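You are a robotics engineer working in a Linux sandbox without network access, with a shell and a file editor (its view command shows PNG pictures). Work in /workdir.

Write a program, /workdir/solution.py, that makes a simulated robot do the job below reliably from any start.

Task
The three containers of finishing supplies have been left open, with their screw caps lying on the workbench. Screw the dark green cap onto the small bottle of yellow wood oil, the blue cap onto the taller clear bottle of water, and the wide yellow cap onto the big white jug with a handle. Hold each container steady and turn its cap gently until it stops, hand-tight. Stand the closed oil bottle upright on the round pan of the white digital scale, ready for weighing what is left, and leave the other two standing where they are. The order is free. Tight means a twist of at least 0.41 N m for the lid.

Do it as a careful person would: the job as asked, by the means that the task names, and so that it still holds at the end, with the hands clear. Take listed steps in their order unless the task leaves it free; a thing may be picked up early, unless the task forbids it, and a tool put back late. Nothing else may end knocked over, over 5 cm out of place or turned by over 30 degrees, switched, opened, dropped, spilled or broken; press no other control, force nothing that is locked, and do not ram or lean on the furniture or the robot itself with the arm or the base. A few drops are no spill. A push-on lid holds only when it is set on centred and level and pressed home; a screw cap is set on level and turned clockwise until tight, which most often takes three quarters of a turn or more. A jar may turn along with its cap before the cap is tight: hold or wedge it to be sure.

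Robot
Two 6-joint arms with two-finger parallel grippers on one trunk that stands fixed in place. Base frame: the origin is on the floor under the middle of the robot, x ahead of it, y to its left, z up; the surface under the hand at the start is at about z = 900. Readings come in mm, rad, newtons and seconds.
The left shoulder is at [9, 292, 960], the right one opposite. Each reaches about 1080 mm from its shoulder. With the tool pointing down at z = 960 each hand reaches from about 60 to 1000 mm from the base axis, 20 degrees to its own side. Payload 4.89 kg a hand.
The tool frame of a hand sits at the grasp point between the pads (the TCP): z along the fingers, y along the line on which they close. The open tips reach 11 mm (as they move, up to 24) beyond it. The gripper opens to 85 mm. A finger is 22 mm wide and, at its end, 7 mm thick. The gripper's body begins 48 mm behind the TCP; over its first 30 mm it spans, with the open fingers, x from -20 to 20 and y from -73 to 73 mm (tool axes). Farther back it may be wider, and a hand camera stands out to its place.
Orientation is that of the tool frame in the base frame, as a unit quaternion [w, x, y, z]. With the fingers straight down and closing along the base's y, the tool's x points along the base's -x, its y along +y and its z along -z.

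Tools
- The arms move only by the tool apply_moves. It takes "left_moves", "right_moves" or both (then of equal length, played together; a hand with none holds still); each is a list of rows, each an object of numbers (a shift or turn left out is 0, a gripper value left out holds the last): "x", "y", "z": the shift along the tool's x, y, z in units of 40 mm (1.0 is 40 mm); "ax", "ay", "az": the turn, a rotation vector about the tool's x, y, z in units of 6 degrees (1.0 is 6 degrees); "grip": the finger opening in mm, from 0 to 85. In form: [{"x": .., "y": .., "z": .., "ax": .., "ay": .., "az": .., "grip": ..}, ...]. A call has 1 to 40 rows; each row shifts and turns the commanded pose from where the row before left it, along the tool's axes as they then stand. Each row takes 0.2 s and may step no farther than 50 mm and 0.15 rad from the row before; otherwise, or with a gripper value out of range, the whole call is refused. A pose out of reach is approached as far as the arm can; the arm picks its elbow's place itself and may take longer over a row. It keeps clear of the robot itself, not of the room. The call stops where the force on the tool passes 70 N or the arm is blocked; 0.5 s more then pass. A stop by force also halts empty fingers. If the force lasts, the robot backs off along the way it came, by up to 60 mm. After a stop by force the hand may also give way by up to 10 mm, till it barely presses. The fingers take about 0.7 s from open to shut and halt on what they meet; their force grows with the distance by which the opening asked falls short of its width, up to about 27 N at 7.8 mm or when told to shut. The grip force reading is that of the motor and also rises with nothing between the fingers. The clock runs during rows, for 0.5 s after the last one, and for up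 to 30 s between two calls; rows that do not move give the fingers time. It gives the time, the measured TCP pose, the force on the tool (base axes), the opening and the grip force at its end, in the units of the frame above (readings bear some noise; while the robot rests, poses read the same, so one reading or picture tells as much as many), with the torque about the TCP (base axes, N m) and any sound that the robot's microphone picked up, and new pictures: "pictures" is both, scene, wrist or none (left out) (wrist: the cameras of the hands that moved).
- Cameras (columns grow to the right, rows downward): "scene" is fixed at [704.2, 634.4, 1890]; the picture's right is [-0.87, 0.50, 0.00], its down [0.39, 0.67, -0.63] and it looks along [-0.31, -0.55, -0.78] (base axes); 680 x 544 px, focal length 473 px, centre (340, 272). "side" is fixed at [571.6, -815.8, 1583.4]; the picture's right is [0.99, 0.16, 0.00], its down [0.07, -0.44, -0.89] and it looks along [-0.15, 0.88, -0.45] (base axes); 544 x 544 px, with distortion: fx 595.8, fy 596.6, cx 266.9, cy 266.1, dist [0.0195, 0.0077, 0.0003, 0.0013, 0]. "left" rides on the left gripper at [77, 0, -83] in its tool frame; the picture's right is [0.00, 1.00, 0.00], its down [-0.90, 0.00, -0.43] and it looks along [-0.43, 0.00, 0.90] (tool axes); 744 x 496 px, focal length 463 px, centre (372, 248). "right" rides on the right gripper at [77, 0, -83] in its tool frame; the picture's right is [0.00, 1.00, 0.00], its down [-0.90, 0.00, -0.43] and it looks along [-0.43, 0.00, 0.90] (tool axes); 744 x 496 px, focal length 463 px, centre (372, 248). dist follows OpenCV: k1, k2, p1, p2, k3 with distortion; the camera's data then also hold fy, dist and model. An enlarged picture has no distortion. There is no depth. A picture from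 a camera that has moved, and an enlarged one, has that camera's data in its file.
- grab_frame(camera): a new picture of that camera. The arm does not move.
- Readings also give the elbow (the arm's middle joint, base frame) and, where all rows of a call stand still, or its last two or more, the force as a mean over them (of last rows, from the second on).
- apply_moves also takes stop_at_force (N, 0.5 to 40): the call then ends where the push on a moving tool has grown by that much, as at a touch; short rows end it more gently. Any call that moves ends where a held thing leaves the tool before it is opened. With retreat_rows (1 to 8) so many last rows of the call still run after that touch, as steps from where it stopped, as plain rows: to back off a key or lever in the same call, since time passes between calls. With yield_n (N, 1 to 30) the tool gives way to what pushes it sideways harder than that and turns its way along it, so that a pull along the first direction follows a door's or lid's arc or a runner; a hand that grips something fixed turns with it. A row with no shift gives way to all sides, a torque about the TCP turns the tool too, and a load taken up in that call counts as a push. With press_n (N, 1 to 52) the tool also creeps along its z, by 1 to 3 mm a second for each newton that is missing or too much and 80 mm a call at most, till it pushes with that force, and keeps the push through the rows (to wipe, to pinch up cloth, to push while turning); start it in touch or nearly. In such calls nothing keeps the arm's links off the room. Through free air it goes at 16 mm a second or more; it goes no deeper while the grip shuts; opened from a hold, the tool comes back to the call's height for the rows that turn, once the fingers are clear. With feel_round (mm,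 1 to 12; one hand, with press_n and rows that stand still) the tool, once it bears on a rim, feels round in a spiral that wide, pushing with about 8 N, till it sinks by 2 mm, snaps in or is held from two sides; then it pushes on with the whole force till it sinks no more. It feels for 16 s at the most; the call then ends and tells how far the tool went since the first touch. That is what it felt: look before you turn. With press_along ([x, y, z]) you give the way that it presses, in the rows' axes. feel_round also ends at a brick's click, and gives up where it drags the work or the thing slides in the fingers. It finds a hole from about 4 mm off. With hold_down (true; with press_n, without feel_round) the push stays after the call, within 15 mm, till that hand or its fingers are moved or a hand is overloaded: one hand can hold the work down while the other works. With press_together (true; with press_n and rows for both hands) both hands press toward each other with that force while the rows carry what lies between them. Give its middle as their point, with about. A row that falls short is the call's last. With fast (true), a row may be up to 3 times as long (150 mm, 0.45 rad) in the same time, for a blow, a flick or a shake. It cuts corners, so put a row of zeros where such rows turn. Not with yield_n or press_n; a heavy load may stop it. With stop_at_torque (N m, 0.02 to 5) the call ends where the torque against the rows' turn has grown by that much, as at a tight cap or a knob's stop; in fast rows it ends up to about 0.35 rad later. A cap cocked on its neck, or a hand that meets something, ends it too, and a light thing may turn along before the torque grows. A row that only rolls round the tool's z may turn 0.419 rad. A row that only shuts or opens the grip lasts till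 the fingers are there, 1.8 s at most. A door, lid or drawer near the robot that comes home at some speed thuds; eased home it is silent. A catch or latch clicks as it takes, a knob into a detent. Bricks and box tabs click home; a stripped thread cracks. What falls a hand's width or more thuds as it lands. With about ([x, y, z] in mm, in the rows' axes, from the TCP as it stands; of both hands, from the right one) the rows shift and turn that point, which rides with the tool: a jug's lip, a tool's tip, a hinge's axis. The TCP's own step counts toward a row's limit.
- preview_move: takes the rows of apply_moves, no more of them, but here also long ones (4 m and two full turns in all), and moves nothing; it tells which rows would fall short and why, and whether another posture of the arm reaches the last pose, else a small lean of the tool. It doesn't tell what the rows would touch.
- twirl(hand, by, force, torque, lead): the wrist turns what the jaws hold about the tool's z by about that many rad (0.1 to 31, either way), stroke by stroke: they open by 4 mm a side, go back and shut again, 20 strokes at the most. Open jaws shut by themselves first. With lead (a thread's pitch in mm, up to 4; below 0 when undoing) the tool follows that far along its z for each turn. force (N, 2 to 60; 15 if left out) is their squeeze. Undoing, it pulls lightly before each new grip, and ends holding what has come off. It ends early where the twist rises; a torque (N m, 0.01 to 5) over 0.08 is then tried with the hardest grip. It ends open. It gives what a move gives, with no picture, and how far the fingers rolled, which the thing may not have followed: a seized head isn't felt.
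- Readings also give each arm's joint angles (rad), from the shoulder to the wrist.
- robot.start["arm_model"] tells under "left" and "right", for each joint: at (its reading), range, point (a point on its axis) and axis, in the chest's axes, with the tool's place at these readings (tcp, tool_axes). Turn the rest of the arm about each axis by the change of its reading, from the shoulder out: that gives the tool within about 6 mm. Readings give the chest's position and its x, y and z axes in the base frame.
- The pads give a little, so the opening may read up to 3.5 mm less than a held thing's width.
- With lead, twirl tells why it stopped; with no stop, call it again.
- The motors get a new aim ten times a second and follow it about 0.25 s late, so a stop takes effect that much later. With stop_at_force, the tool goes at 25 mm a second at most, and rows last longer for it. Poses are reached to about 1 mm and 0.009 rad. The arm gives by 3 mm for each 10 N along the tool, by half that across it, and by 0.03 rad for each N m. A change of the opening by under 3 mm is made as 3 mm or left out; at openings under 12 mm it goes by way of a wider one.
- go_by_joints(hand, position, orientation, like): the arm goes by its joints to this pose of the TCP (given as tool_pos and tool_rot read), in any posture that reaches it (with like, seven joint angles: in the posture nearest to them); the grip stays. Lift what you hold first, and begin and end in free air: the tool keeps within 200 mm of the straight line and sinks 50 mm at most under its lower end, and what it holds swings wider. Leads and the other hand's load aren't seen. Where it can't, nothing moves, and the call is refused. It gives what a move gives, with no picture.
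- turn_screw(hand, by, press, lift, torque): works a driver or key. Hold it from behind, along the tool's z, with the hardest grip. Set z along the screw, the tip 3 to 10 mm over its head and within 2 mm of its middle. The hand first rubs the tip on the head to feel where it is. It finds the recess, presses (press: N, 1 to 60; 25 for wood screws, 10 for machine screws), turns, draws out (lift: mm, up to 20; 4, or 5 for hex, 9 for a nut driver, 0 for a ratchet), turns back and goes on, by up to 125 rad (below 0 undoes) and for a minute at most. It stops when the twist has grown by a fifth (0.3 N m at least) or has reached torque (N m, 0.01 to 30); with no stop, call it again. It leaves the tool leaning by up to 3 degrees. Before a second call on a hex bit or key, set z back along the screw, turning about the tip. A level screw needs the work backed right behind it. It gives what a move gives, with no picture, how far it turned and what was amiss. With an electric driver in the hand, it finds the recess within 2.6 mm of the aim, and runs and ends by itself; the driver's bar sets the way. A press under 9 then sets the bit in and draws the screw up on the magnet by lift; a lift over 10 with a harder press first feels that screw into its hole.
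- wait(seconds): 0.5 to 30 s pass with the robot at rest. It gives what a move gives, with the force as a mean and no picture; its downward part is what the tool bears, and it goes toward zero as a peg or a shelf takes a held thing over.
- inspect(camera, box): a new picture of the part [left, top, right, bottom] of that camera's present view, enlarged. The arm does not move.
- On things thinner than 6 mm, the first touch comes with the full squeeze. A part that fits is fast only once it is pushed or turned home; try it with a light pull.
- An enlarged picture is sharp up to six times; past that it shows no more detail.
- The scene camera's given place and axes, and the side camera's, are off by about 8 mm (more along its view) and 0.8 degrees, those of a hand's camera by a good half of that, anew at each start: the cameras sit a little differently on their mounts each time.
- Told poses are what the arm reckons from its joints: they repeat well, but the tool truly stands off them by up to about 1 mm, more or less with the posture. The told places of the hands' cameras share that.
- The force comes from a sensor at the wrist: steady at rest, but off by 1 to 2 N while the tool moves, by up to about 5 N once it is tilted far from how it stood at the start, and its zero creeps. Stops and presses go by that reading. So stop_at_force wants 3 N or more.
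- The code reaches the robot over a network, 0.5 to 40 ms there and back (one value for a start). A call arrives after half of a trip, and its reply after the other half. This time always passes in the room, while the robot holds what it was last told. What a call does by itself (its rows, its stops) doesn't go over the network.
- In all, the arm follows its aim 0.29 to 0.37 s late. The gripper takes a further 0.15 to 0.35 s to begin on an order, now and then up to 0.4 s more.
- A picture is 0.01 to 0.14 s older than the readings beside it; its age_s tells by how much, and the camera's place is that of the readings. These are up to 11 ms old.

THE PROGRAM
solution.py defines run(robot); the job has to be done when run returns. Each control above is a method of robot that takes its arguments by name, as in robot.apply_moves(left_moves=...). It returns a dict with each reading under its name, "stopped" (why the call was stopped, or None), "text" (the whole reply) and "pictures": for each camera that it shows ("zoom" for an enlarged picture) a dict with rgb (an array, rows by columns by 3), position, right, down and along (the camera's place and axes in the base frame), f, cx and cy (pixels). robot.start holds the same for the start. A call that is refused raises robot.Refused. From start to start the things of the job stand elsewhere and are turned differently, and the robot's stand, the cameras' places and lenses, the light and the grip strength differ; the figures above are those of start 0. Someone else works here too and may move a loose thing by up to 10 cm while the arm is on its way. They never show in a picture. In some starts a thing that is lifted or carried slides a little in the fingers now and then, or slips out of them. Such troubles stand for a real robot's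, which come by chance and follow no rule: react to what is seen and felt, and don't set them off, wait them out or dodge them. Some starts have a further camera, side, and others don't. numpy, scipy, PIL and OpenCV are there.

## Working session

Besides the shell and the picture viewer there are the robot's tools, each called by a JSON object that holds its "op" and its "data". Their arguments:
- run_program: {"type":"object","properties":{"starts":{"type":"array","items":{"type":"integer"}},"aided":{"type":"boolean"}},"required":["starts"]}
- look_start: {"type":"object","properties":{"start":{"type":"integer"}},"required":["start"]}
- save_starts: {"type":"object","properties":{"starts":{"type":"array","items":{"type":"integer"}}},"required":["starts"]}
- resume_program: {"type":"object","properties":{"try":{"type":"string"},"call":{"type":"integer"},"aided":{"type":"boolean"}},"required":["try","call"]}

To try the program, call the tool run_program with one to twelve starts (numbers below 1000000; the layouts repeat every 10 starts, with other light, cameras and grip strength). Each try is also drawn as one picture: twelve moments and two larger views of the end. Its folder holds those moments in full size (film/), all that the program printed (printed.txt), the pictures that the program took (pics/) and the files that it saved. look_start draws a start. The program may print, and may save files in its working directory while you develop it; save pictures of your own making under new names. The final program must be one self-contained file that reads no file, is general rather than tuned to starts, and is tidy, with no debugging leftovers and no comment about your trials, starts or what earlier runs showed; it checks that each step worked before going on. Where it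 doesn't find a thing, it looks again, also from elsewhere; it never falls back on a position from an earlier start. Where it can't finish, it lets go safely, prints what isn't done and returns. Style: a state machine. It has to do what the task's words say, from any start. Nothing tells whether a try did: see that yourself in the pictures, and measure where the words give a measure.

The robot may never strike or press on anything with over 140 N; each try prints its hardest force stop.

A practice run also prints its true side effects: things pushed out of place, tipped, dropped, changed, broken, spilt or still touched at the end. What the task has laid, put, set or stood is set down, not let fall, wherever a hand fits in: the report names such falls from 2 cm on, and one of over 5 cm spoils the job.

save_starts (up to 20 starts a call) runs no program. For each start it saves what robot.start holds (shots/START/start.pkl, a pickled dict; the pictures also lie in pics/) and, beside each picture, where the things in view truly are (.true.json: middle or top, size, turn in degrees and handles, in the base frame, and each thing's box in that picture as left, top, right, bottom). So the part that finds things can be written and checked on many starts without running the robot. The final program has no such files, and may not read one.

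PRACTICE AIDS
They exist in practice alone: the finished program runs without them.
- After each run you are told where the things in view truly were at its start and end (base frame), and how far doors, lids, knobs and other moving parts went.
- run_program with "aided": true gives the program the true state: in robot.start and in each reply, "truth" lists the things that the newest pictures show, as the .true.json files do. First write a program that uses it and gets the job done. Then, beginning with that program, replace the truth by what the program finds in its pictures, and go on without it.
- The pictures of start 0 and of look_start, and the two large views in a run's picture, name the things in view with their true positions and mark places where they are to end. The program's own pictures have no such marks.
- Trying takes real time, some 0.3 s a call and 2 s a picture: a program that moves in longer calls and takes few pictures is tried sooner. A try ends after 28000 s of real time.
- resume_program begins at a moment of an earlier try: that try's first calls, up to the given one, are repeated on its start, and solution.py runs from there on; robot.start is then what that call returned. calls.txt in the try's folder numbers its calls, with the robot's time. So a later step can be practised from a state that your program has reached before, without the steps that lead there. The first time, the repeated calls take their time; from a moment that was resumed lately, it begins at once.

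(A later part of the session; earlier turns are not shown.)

View /workdir/v/w_a.png

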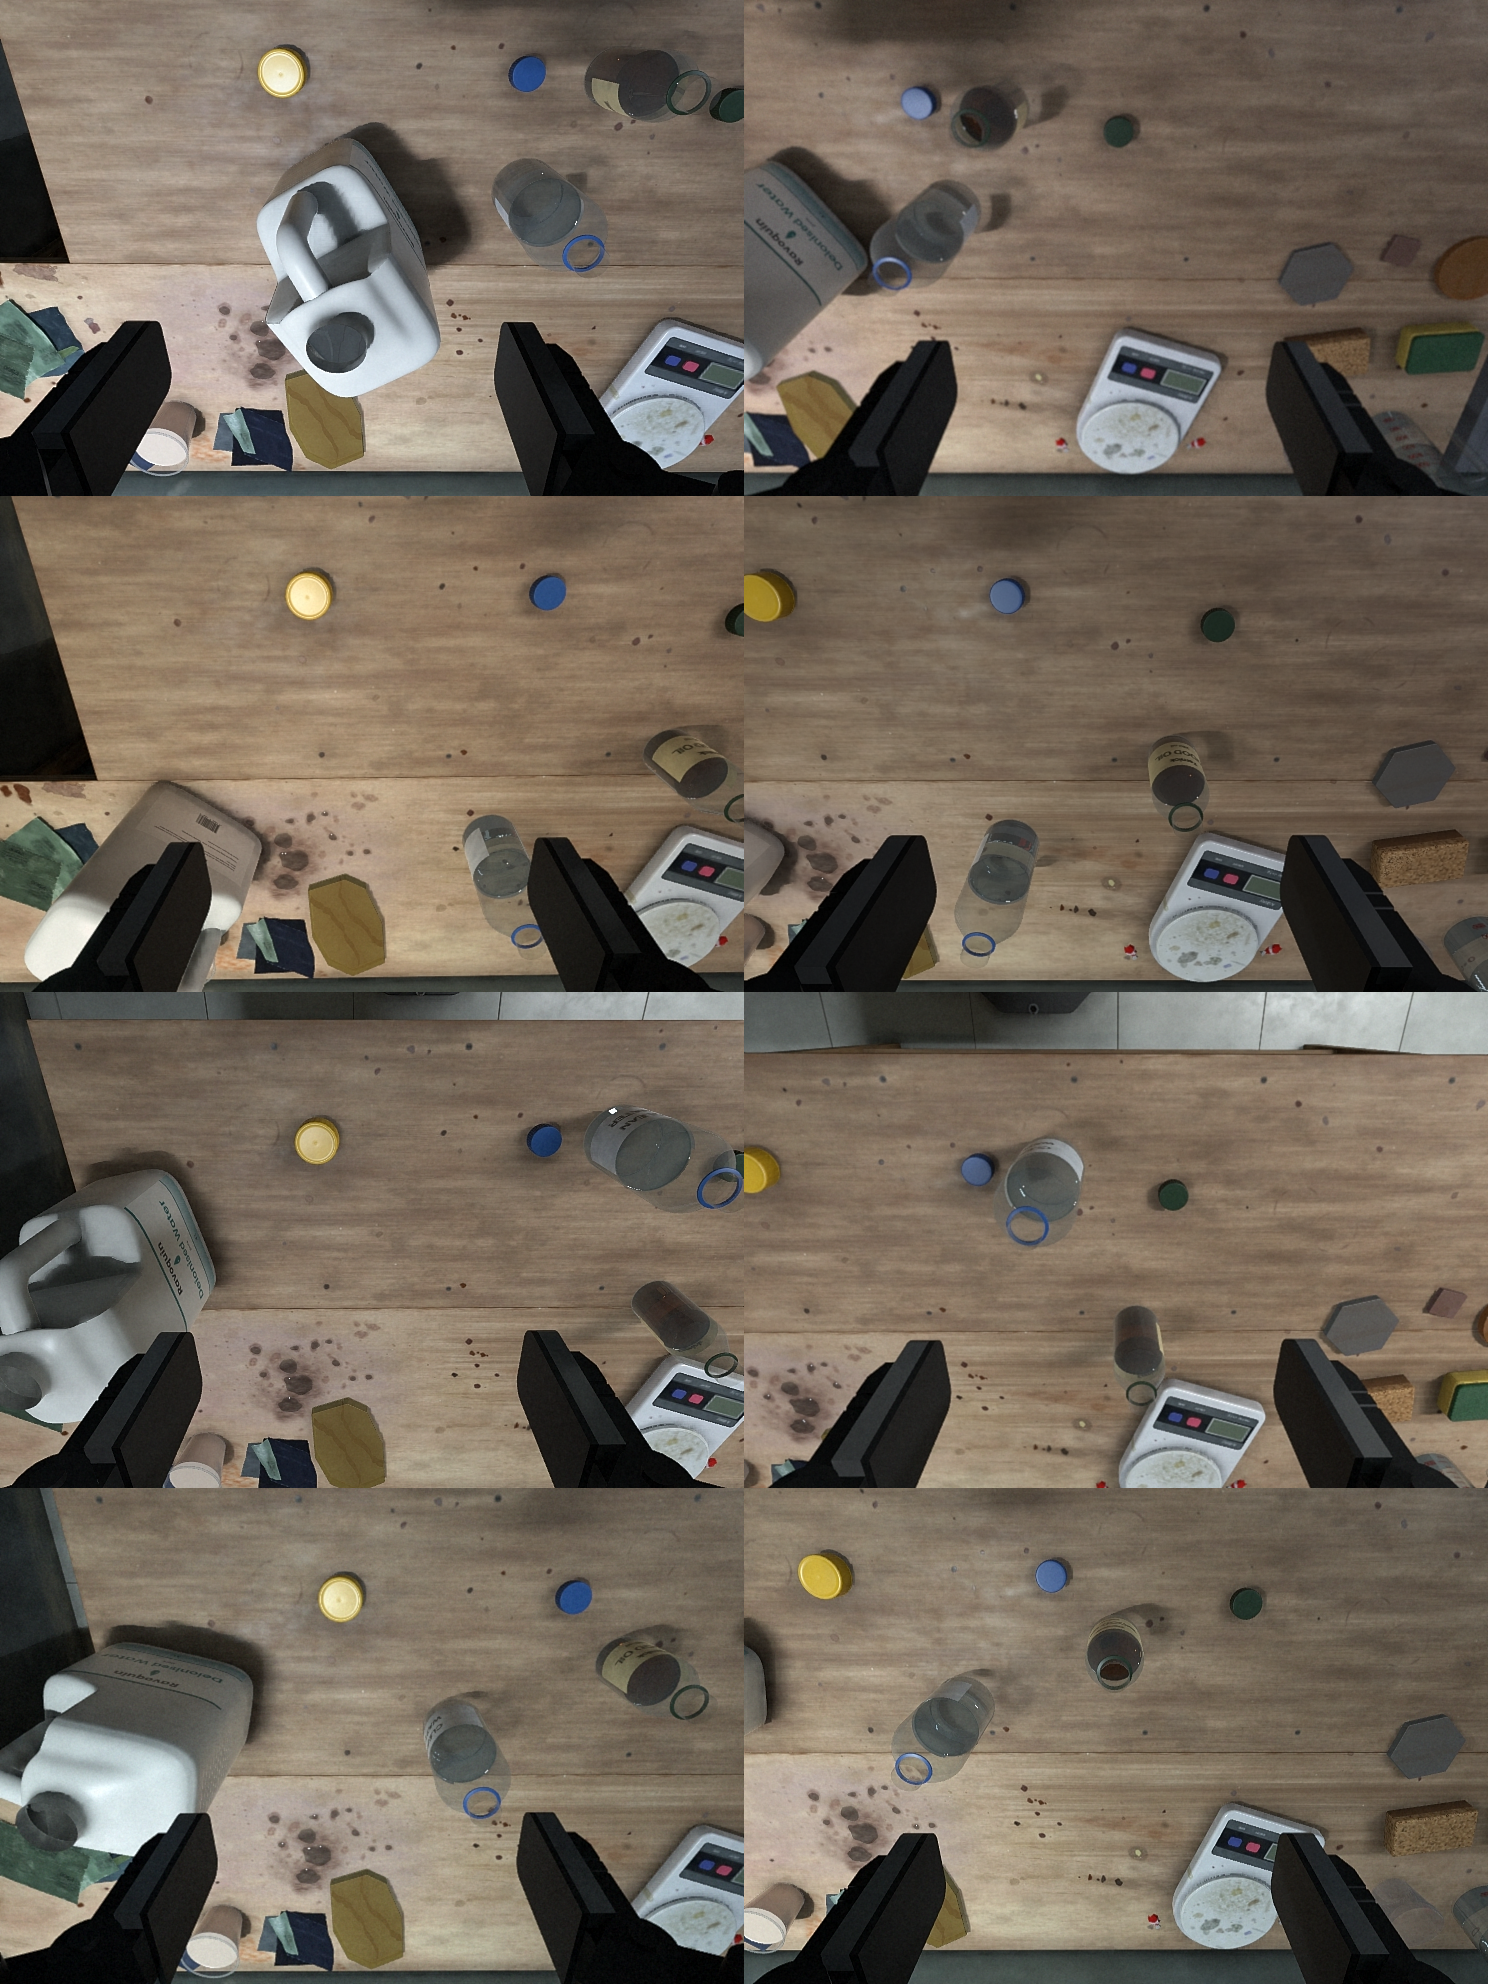

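```bash
mkdir -p /workdir/dev && cd /workdir/dev && cat > xlib.py <<'E'
import numpy as np, cv2, pickle, time
from scipy.spatial.transform import Rotation as Rot
def qmat(q): return Rot.from_quat([q[1],q[2],q[3],q[0]]).as_matrix()
def mquat(R):
    x,y,z,w=Rot.from_matrix(R).as_quat(); return [float(w),float(x),float(y),float(z)]
def down(yaw=0.0):
    return Rot.from_euler('z',yaw,degrees=True).as_matrix()@np.diag([-1.,1,-1])
def side(az,tilt,camup=True):
    a,t=np.radians([az,tilt]); z=np.array([np.cos(a)*np.cos(t),np.sin(a)*np.cos(t),-np.sin(t)])
    x=np.array([np.cos(a)*np.sin(t),np.sin(a)*np.sin(t),np.cos(t)])*(1 if camup else -1)
    return np.stack([x,np.cross(z,x),z],1)
class X:
    def __init__(s,robot): s.r=robot; s.last=robot.start; s.saved={}
    def pose(s,h): return np.array(s.last[h+'_tool_pos'],float),qmat(s.last[h+'_tool_rot'])
    def rows(s,h,p,R=None,step=40,astep=0.13,n=None):
        p0,R0=s.pose(h); R=R0 if R is None else R; p=np.array(p,float)
        rv=Rot.from_matrix(R0.T@R).as_rotvec()
        n=n or max(1,int(np.ceil(max(np.linalg.norm(p-p0)/step,np.linalg.norm(rv)/astep))))
        out=[];Rc=R0
        for i in range(n):
            d=Rc.T@(p-p0)/n/40; a=np.degrees(rv/n)/6
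            out.append(dict(x=float(d[0]),y=float(d[1]),z=float(d[2]),ax=float(a[0]),ay=float(a[1]),az=float(a[2])))
            Rc=Rc@Rot.from_rotvec(rv/n).as_matrix()
        return out
    def do(s,h,rows,tag='',**k):
        s.last=s.r.apply_moves(**{h+'_moves':rows},**k); s.show(h,tag); return s.last
    def show(s,h,tag=''):
        l=s.last
        print(tag,h,'t',l['clock'],'p',l[h+'_tool_pos'],'F',l[h+'_wrist_force'],'T',l[h+'_torque'],'w',l[h+'_grip_width'],l[h+'_gripper_force'],'q',l[h+'_joint angles'],'STOP' if l['stopped'] else '',l['stopped'] or '')
    def go(s,h,p,R=None,step=40,astep=0.13,tag='',**k):
        rows=s.rows(h,p,R,step,astep)
        for i in range(0,len(rows),40): s.do(h,rows[i:i+40],tag+' go'+str(np.round(p,1)),**k)
        return s.last
    def grip(s,h,w): return s.do(h,[{'grip':w}],'grip')
    def pic(s,cam,name,box=None):
        r=s.r.grab_frame(camera=cam) if box is None else s.r.inspect(camera=cam,box=box)
        p=r['pictures'][cam if box is None else 'zoom']
        s.saved[name]=dict(p,reading={k:v for k,v in r.items() if k!='pictures'})
        cv2.imwrite(name+'.png',p['rgb'][:,:,::-1]); return p
    def dump(s): pickle.dump(s.saved,open('saved.pkl','wb'))
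E
cat > e1.py <<'E'
def run(robot):
    x=X(robot)
    x.go('right',[400,-150,1400],down(0))
    x.go('left',[420,330,1400],down(0))
    x.go('left',[420,170,1400],side(-90,0)@Rot.from_euler('z',0).as_matrix() ,tag='L') if False else None
    # left looks at right gripper: camera axis horizontal
    x.go('left',[430,300,1420],down(-90))
    x.go('left',[400,120,1450],side(-90,-25.5+0,True) if False else side(-90,25.5,False))
    x.pic('left','g0')
    x.go('right',[400,-150,1400],down(90))
    x.pic('left','g90')
    x.grip('right',34)
    x.pic('left','g90c')
    x.go('right',[400,-150,1400],down(-90))
    x.pic('left','gm90')
    r=robot.inspect(camera='side',box=[180,280,360,540]); print(r['text']); print({k:v for k,v in r['pictures']['zoom'].items() if k!='rgb'}, r['pictures']['zoom']['rgb'].shape)
    x.pic('scene','z1',[195,170,375,350])
    x.dump()
E
cat xlib.py e1.py > ../solution.py
```

```text
(no output)
```

{"op": "run_program", "data": {"starts": [0], "aided": true}}

```text
start 0: the program ran to its end; ended at 19 s after 13 calls; force stops 0; side effects: none; picture: runs/002_start0/film.png
truly, at the start (base frame, mm): bottle of wood oil middle [439.0, 78.0, 974.0], turned 128.0 degrees; bottle of clean water middle [426.0, -52.0, 994.0], turned -126.0 degrees; deionised water jug middle [477.0, -200.0, 1034.0], turned 176.0 degrees; scale pan top [781.0, 292.0, 937.0], turned -90.0 degrees; lid middle [300.0, -200.0, 911.0], turned -90.0 degrees; lid middle [330.0, 270.0, 908.0], turned -90.0 degrees; lid middle [300.0, 50.0, 908.0], turned -90.0 degrees
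truly, at the end (base frame, mm): bottle of wood oil middle [439.0, 78.0, 974.0], turned 128.0 degrees; bottle of clean water middle [426.0, -52.0, 994.0], turned -126.0 degrees; deionised water jug middle [477.0, -200.0, 1034.0], turned 176.0 degrees; scale pan top [781.0, 292.0, 937.0], turned -90.0 degrees
 go[ 400 -150 1400] right t 1.3 p [399.7, -150.1, 1400.1] F [0.1, -0.1, 0.0] T [0.01, 0.01, -0.04] w 85.1 0.0 q [0.358, 0.038, 0.0, 0.819, 0.859, 1.571, 0.358]  
 go[ 420  330 1400] left t 2.9 p [419.2, 329.5, 1399.8] F [0.1, -0.2, -0.2] T [0.03, 0.02, -0.01] w 85.1 0.0 q [-0.126, -0.115, 0.0, 0.963, 0.85, 1.566, -0.127]  
 go[ 430  300 1420] left t 6.1 p [431.5, 300.3, 1419.1] F [0.5, -0.1, -0.5] T [0.01, 0.07, -0.02] w 85.1 0.1 q [-0.035, -0.024, 0.0, 0.812, 0.785, 1.576, -1.6]  
 go[ 400  120 1450] left t 8.7 p [399.4, 119.9, 1450.2] F [4.4, 0.1, 1.2] T [0.19, 0.31, -0.66] w 85.1 0.0 q [-0.157, -0.239, 0.0, 1.236, 0.677, 0.473, -1.923]  
 go[ 400 -150 1400] right t 11.9 p [399.6, -149.9, 1399.8] F [0.4, -0.3, -0.1] T [0.01, 0.06, -0.02] w 85.1 0.1 q [0.358, 0.04, 0.0, 0.815, 0.853, 1.571, -1.215]  
grip right t 13.4 p [399.6, -149.9, 1399.8] F [0.3, -0.5, 0.2] T [0.04, 0.06, -0.01] w 34.3 0.1 q [0.358, 0.04, 0.0, 0.815, 0.853, 1.571, -1.213]  
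 go[ 400 -150 1400] right t 19.0 p [400.1, -149.7, 1400.2] F [0.6, 0.4, 0.5] T [-0.07, 0.11, 0.01] w 34.3 0.0 q [0.356, 0.038, 0.0, 0.817, 0.859, 1.566, 1.929]  
2.11 times; it has an f, cx and cy of its own
{'position': array([ 571.6, -815.8, 1583.4]), 'right': array([0.9867, 0.1628, 0.    ]), 'down': array([ 0.0731, -0.4432, -0.8934]), 'along': array([-0.1455,  0.8815, -0.4492]), 'f': 1254.6, 'cx': 265.4, 'cy': -29.4, 'age_s': 0.043} (544, 544, 3)
```

```bash
cd /workdir; ls runs/002_start0 runs/002_start0/pics; cat runs/002_start0/calls.txt; cat > dev/mont.py <<'E'
import sys,cv2,numpy as np
# mont.py out cols scale files...
out,cols,sc=sys.argv[1],int(sys.argv[2]),float(sys.argv[3])
ims=[cv2.imread(f) for f in sys.argv[4:]]
ims=[cv2.resize(i,None,fx=sc,fy=sc,interpolation=cv2.INTER_AREA if sc<1 else cv2.INTER_CUBIC) for i in ims]
H=max(i.shape[0] for i in ims);W=max(i.shape[1] for i in ims)
rows=(len(ims)+cols-1)//cols
M=np.zeros((rows*H,cols*W,3),np.uint8)
for k,i in enumerate(ims): M[k//cols*H:k//cols*H+i.shape[0],k%cols*W:k%cols*W+i.shape[1]]=i
cv2.imwrite(out,M)
E
cd runs/002_start0; python3 ../../dev/mont.py ../../v/m.png 2 1 g0.png g90.png g90c.png z1.png
```

```text
runs/002_start0:
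calls.txt
film
film.png
g0.png
g90.png
g90c.png
gm90.png
pics
printed.txt
saved.pkl
solution.py
z1.png

runs/002_start0/pics:
000_left.json
000_left.png
000_right.json
000_right.png
000_scene.json
000_scene.png
000_side.json
000_side.png
006_left.json
006_left.png
009_left.json
009_left.png
011_left.json
011_left.png
014_left.json
014_left.png
015_zoom.json
015_zoom.png
016_zoom.json
016_zoom.png
1 1.3 s apply_moves
2 2.9 s apply_moves
3 6.1 s apply_moves
4 8.7 s apply_moves
5 8.7 s grab_frame
6 11.9 s apply_moves
7 11.9 s grab_frame
8 13.4 s apply_moves
9 13.4 s grab_frame
10 19.0 s apply_moves
11 19.1 s grab_frame
12 19.1 s inspect
13 19.1 s inspect
```

View /workdir/v/m.png

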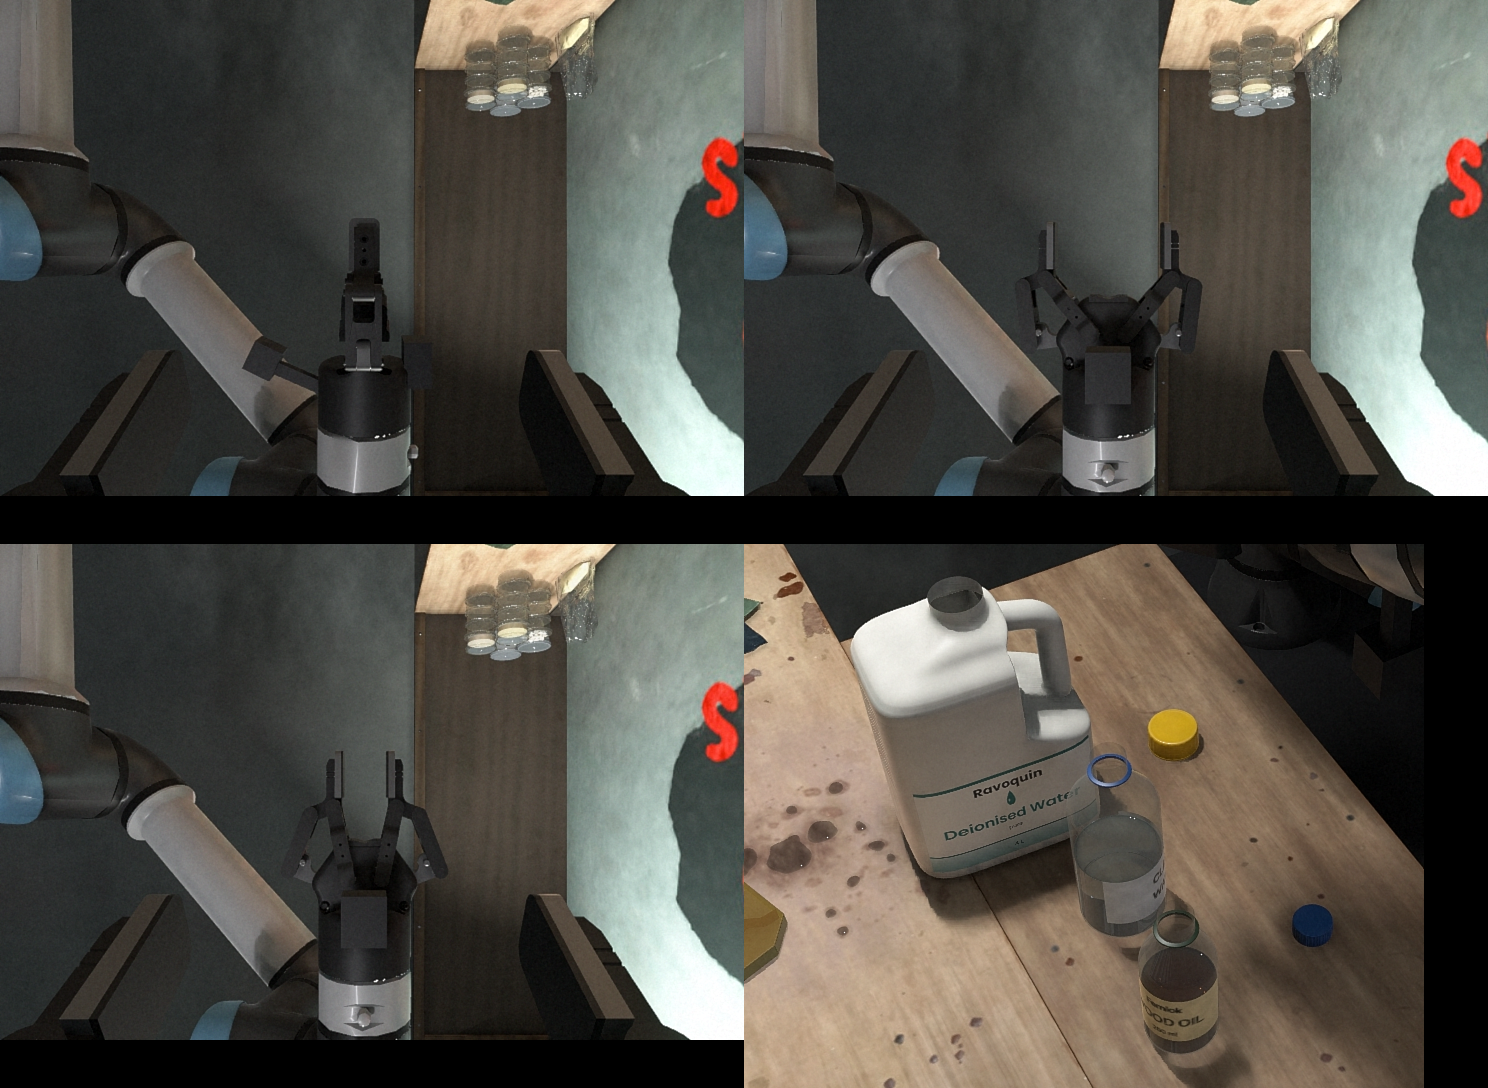

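```bash
cd /workdir/dev; cat > ortho.py <<'E'
import numpy as np,cv2
def proj(p,P):
    d=np.asarray(P,float)-p['position']
    z=d@p['along']
    return np.stack([p['cx']+p['f']*(d@p['right'])/z,p['cy']+p['f']*(d@p['down'])/z],-1)
def ortho(p,o,u,v,ur,vr,s=3,grid=20,gain=1.0):
    U,V=np.meshgrid(np.arange(ur[0],ur[1],1/s),np.arange(vr[1],vr[0],-1/s))
    P=np.array(o,float)+U[...,None]*np.array(u,float)+V[...,None]*np.array(v,float)
    m=(proj(p,P)-0.5).astype(np.float32)
    im=cv2.remap(p['rgb'][:,:,::-1],m[...,0],m[...,1],cv2.INTER_CUBIC)
    im=np.clip(255*(im/255.)**(1/gain),0,255).astype(np.uint8)
    if grid:
        ov=im.copy()
        for a in range(int(np.ceil(ur[0]/grid))*grid,int(ur[1]),grid):
            x=int((a-ur[0])*s); cv2.line(ov,(x,0),(x,im.shape[0]),(0,255,0),1); cv2.putText(im,str(a),(x+2,12),0,0.35,(0,255,255),1)
        for a in range(int(np.ceil(vr[0]/grid))*grid,int(vr[1]),grid):
            y=int((vr[1]-a)*s); cv2.line(ov,(0,y),(im.shape[1],y),(0,255,0),1); cv2.putText(im,str(a),(2,y-2),0,0.35,(0,255,255),1)
        im=cv2.addWeighted(im,0.75,ov,0.25,0)
    return im
E
python3 -c "
from ortho import *
import pickle
S=pickle.load(open('../runs/002_start0/saved.pkl','rb'))
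print(S['g0']['position'])
ims=[ortho(S[k],[400,-150,1400],[1,0,0],[0,0,1],(-110,110),(-40,190),2.6,gain=1.8) for k in ('g0','g90','g90c')]
cv2.imwrite('../v/m.png',np.hstack(ims))
"
cat > e2.py <<'E'
def run(robot):
    x=X(robot)
    x.go('right',[350,-400,1400],down(0))
    x.go('left',[420,330,1300],down(-90))
    x.go('left',[440,300,1150],side(-90,25.5,False))
    x.go('left',[470,230,1060],side(-90,25.5,False))
    x.pic('left','s1')
    x.go('left',[520,230,1130],side(-90,25.5,False))
    x.pic('left','s2')
    x.go('left',[600,100,1130],side(-110,25.5,False))
    x.pic('left','s3')
    x.go('left',[500,100,1200],side(-94,25.5,False))
    x.pic('left','s4')
    x.go('left',[500,300,1300],down(-90))
    x.go('right',[500,-200,1330],down(0))
    x.pic('right','t1')
    x.go('right',[440,-200,1260],down(0))
    x.pic('right','t2')
    x.dump()
E
cat xlib.py e2.py > ../solution.py
```

```text
[ 400.1  227.9 1416.5]
```

View /workdir/v/m.png

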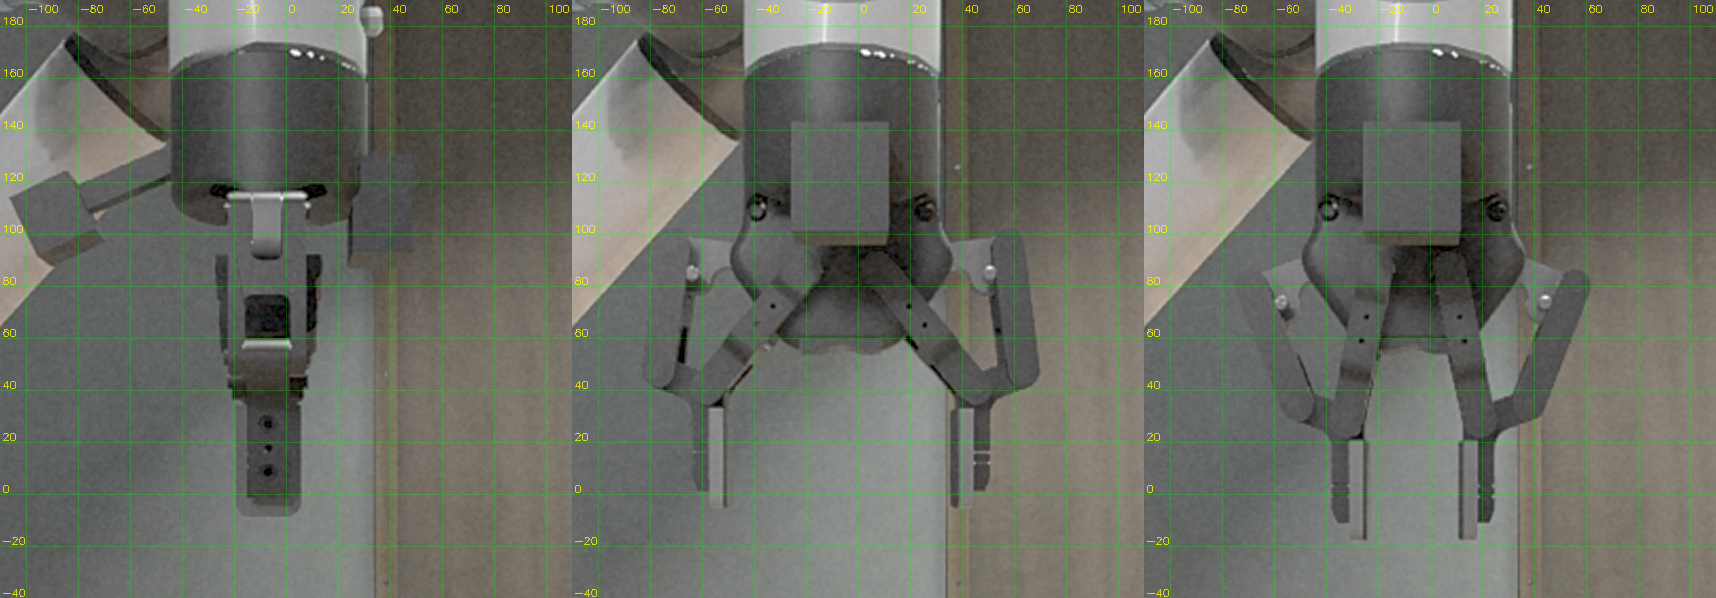

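{"op": "run_program", "data": {"starts": [0], "aided": true}}

```text
start 0: the program ran to its end; ended at 22 s after 16 calls; force stops 0; side effects: none; picture: runs/003_start0/film.png
truly, at the start (base frame, mm): bottle of wood oil middle [439.0, 78.0, 974.0], turned 128.0 degrees; bottle of clean water middle [426.0, -52.0, 994.0], turned -126.0 degrees; deionised water jug middle [477.0, -200.0, 1034.0], turned 176.0 degrees; scale pan top [781.0, 292.0, 937.0], turned -90.0 degrees; lid middle [300.0, -200.0, 911.0], turned -90.0 degrees; lid middle [330.0, 270.0, 908.0], turned -90.0 degrees; lid middle [300.0, 50.0, 908.0], turned -90.0 degrees
truly, at the end (base frame, mm): bottle of wood oil middle [439.0, 78.0, 974.0], turned 128.0 degrees; bottle of clean water middle [426.0, -52.0, 994.0], turned -126.0 degrees; deionised water jug middle [477.0, -200.0, 1034.0], turned 176.0 degrees; scale pan top [781.0, 292.0, 937.0], turned -90.0 degrees; lid middle [300.0, -200.0, 911.0], turned -90.0 degrees; blue scale tare button middle [651.0, 288.0, 929.0], slid to -0.0 (shut 0.0, open 2.0); pink scale power button middle [660.0, 314.0, 929.0], slid to -0.0 (shut 0.0, open 2.0); lid middle [330.0, 270.0, 908.0], turned -90.0 degrees; lid middle [300.0, 50.0, 908.0], turned -90.0 degrees
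truly, parts that move: blue scale tare button slides from 0 (shut) to 2 (open) mm: -0 at the start, -0 to -0 on the way, -0 at the end; pink scale power button slides from 0 (shut) to 2 (open) mm: -0 at the start, -0 to -0 on the way, -0 at the end
 go[ 350 -400 1400] right t 2.1 p [349.2, -399.2, 1400.4] F [0.6, 0.3, 0.0] T [-0.06, 0.12, -0.02] w 85.1 0.1 q [-0.412, -0.293, 0.0, 1.086, 0.794, 1.567, -0.412]  
 go[ 420  330 1300] left t 5.3 p [419.5, 329.8, 1299.6] F [0.6, -0.2, 0.1] T [0.03, 0.09, -0.01] w 85.1 0.1 q [-0.126, -0.258, 0.0, 1.379, 1.124, 1.569, -1.696]  
 go[ 440  300 1150] left t 7.1 p [430.0, 313.0, 1220.7] F [3.2, -0.1, 0.9] T [0.09, 0.39, -0.28] w 85.1 0.1 q [-0.44, -0.309, 0.0, 1.662, 1.065, 1.049, -2.087] STOP stopped in row 7 (left hand): the arm was blocked (upper arm on something outside); the commanded pose is now the measured one
 go[ 470  230 1060] left t 8.2 p [440.0, 292.1, 1180.4] F [4.0, -0.7, 0.7] T [0.19, 0.42, -0.4] w 85.1 0.1 q [-0.44, -0.293, 0.0, 1.784, 1.117, 0.935, -2.138] STOP stopped in row 3 (left hand): the arm was blocked; the commanded pose is now the measured one
 go[ 520  230 1130] left t 9.7 p [520.8, 230.2, 1129.7] F [4.4, -0.3, 1.0] T [0.18, 0.3, -0.61] w 85.1 0.0 q [-0.356, -0.047, 0.0, 1.852, 1.178, 0.567, -2.279]  
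 go[ 600  100 1130] left t 12.0 p [599.8, 101.5, 1130.7] F [5.4, -0.5, 2.8] T [0.4, 0.22, -0.73] w 85.1 0.0 q [-0.035, 0.346, 0.0, 1.389, 1.066, 0.572, -2.323]  
 go[ 500  100 1200] left t 14.3 p [500.4, 98.5, 1198.7] F [4.7, -0.1, 1.1] T [0.18, 0.29, -0.65] w 85.1 0.0 q [-0.068, -0.084, 0.0, 1.791, 1.419, 0.464, -1.892]  
 go[ 500  300 1300] left t 16.8 p [499.1, 300.0, 1301.4] F [0.4, -0.5, 0.3] T [0.07, 0.07, 0.0] w 85.1 0.1 q [-0.033, -0.056, 0.0, 1.21, 1.155, 1.569, -1.597]  
 go[ 500 -200 1330] right t 19.6 p [500.2, -201.2, 1330.9] F [0.4, 0.5, -0.4] T [-0.09, 0.05, 0.0] w 85.1 0.0 q [0.185, 0.068, 0.0, 1.0, 1.07, 1.571, 0.185]  
 go[ 440 -200 1260] right t 21.8 p [439.8, -198.5, 1259.5] F [0.5, 0.0, 0.3] T [-0.02, 0.09, -0.01] w 85.1 0.1 q [0.218, -0.129, 0.0, 1.389, 1.262, 1.571, 0.218]
```

View /workdir/runs/003_start0/film.png

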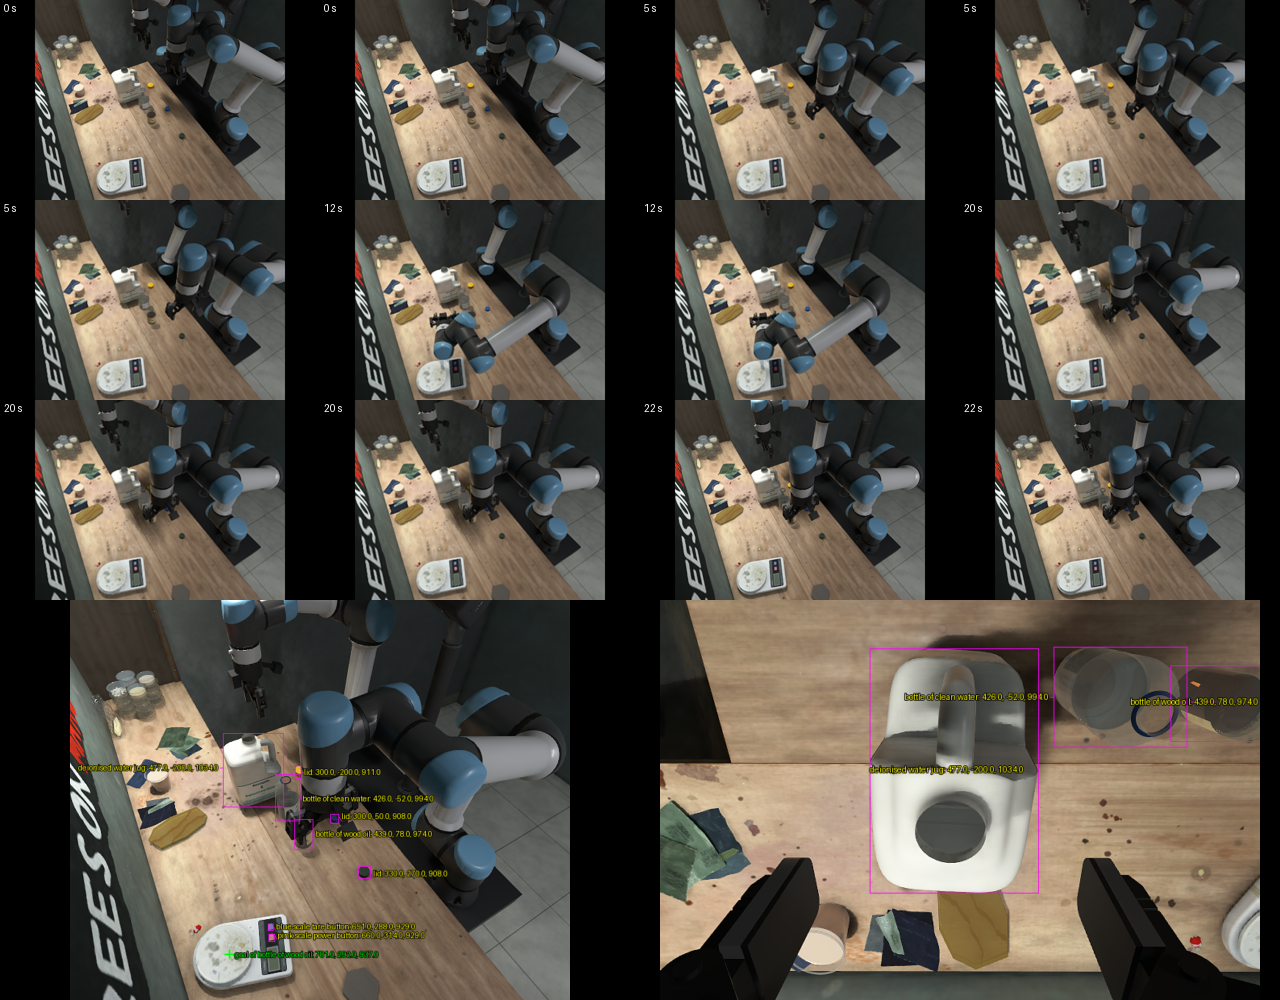

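```bash
cd /workdir/dev; python3 -c "
from ortho import *
import pickle
S=pickle.load(open('../runs/003_start0/saved.pkl','rb'))
def v(k,c,ur,vr,s):
    p=S[k]; d=np.array([c[0],c[1],0])-p['position']*[1,1,0]; d/=np.linalg.norm(d); print(k,p['position'],d)
    return ortho(p,[c[0],c[1],900],[-d[1],d[0],0],[0,0,1],ur,vr,s,gain=1.5,grid=10)
a=v('s2',(439,78),(-50,50),(-10,200),3.4)
b=v('s3',(426,-52),(-50,50),(-10,200),3.4)
c=ortho(S['s4'],[477,-200,900],[np.cos(np.radians(176)),np.sin(np.radians(176)),0],[0,0,1],(-110,110),(70,280),3.4,gain=1.3,grid=10)
cv2.imwrite('../v/m.png',np.hstack([a,b,c]))
"

```

```text
s2 [ 521.6  338.5 1096. ] [-0.30225197 -0.95322807  0.        ]
s3 [ 636.5  203.  1096.3] [-0.63660786 -0.77118767  0.        ]
```

View /workdir/v/m.png

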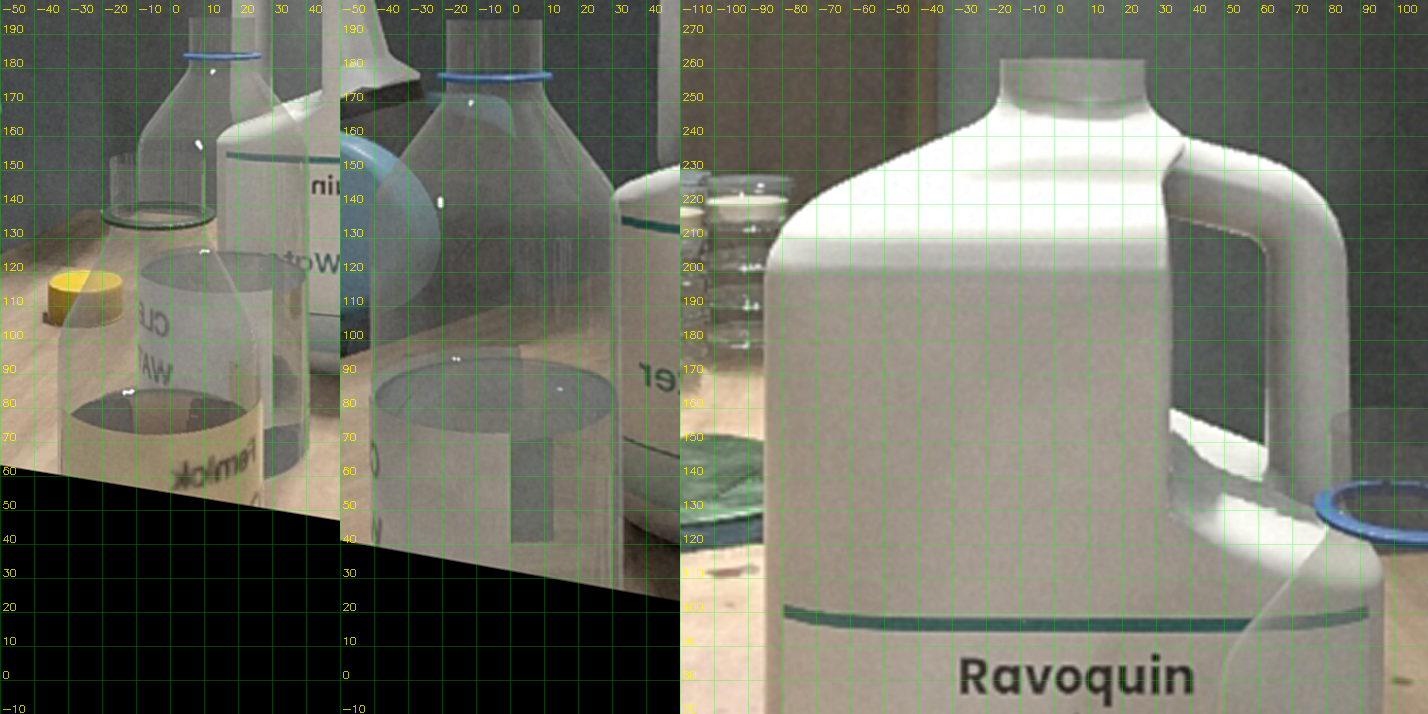

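```bash
cd /workdir/dev; cat > kin.py <<'E'
import numpy as np
M=np.diag([1.,-1,1])
B=np.array([60.,-420,960])
def fk(hand,q):
    q0,q1,q3,q4,q5,q6=q
    f=np.array([np.cos(q0),np.sin(q0),0]);l=np.array([-np.sin(q0),np.cos(q0),0]);Z=np.array([0,0,1.])
    e=B+425*(np.sin(q1)*f+np.cos(q1)*Z)+7*l
    w1=e+392*(np.sin(q1+q3)*f+np.cos(q1+q3)*Z)
    ph=q1+q3-q4; a=np.cos(ph)*f-np.sin(ph)*Z; d=-np.sin(ph)*f-np.cos(ph)*Z
    w2=w1+127*l+100*a; z=np.cos(q5)*l+np.sin(q5)*d; x0=-a; y0=np.cross(z,x0)
    x=np.cos(q6)*x0+np.sin(q6)*y0
    R=np.stack([x,np.cross(z,x),z],1);p=w2+242*z
    return (M@p,M@R@M) if hand=='left' else (p,R)
E
python3 -c "
from kin import *
print(fk('left',[-0.157, -0.239, 1.236, 0.677, 0.473, -1.923]),[399.4, 119.9, 1450.2])
print(fk('left',[-0.035, 0.346, 1.389, 1.066, 0.572, -2.323])[0],[599.8, 101.5, 1130.7])
print(fk('right',[0.356, 0.038, 0.817, 0.859, 1.566, 1.929]),[400.1, -149.7, 1400.2])
import pickle
from ortho import *
s=pickle.load(open('../shots/3/start.pkl','rb'))
s0=pickle.load(open('../shots/0/start.pkl','rb'))
a=ortho(s0['pictures']['scene'],[0,0,900],[0,-1,0],[1,0,0],(-800,900),(0,1000),0.8,grid=100)
cv2.imwrite('../v/m.png',a)
"
cat > e3.py <<'E'
def run(robot):
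    x=X(robot)
    oil=np.array([439.,78,900])
    # right picks the green cap
    x.go('left',[500,420,1330],down(0))
    x.go('right',[330,100,1300],down(60))
    x.go('right',[330,270,1200],down(90))
    x.go('right',[330,270,960],down(90))
    x.grip('right',50)
    x.go('right',[330,270,925],down(90),step=15)
    x.pic('right','c0')
    x.grip('right',0)
    x.pic('right','c1')
    x.go('right',[330,270,1200],down(90))
    x.pic('right','c2')
    x.go('right',[400,-50,1300],down(60))
    R=side(-80,28,False)
    g=oil+[0,0,65]
    x.go('left',g-R[:,2]*100+[0,0,250],down(-80+180)@np.eye(3) if False else down(-80))
    x.go('left',g-R[:,2]*100+[0,0,200],R)
    x.go('left',g-R[:,2]*100,R)
    x.pic('left','h0')
    x.go('left',g-R[:,2]*3,R,step=10,stop_at_force=6)
    x.grip('left',0)
    x.go('right',oil+[0,0,300],down(100))
    x.go('right',oil+[0,0,220],down(100))
    x.pic('right','n0')
    x.go('right',oil+[0,0,180],down(100),step=10)
    x.pic('right','n1')
    x.pic('scene','z0',[260,240,400,352])
    x.dump()
E
cat xlib.py e3.py > ../solution.py
```

```text
(array([ 399.93577858,  120.0318045 , 1449.60120898]), array([[-3.03593832e-03,  9.99992625e-01, -2.35226828e-03],
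       [ 4.32438331e-01, -8.08103485e-04, -9.01663150e-01],
       [-9.01658401e-01, -3.75460467e-03, -4.32432689e-01]])) [399.4, 119.9, 1450.2]
[ 599.54546466  101.20654817 1130.95347143] [599.8, 101.5, 1130.7]
(array([ 399.908032  , -149.40516058, 1400.33556122]), array([[ 0.00218796,  0.99999545,  0.00207749],
       [ 0.99998024, -0.00220016,  0.00588966],
       [ 0.00589421,  0.00206457, -0.9999805 ]])) [400.1, -149.7, 1400.2]
```

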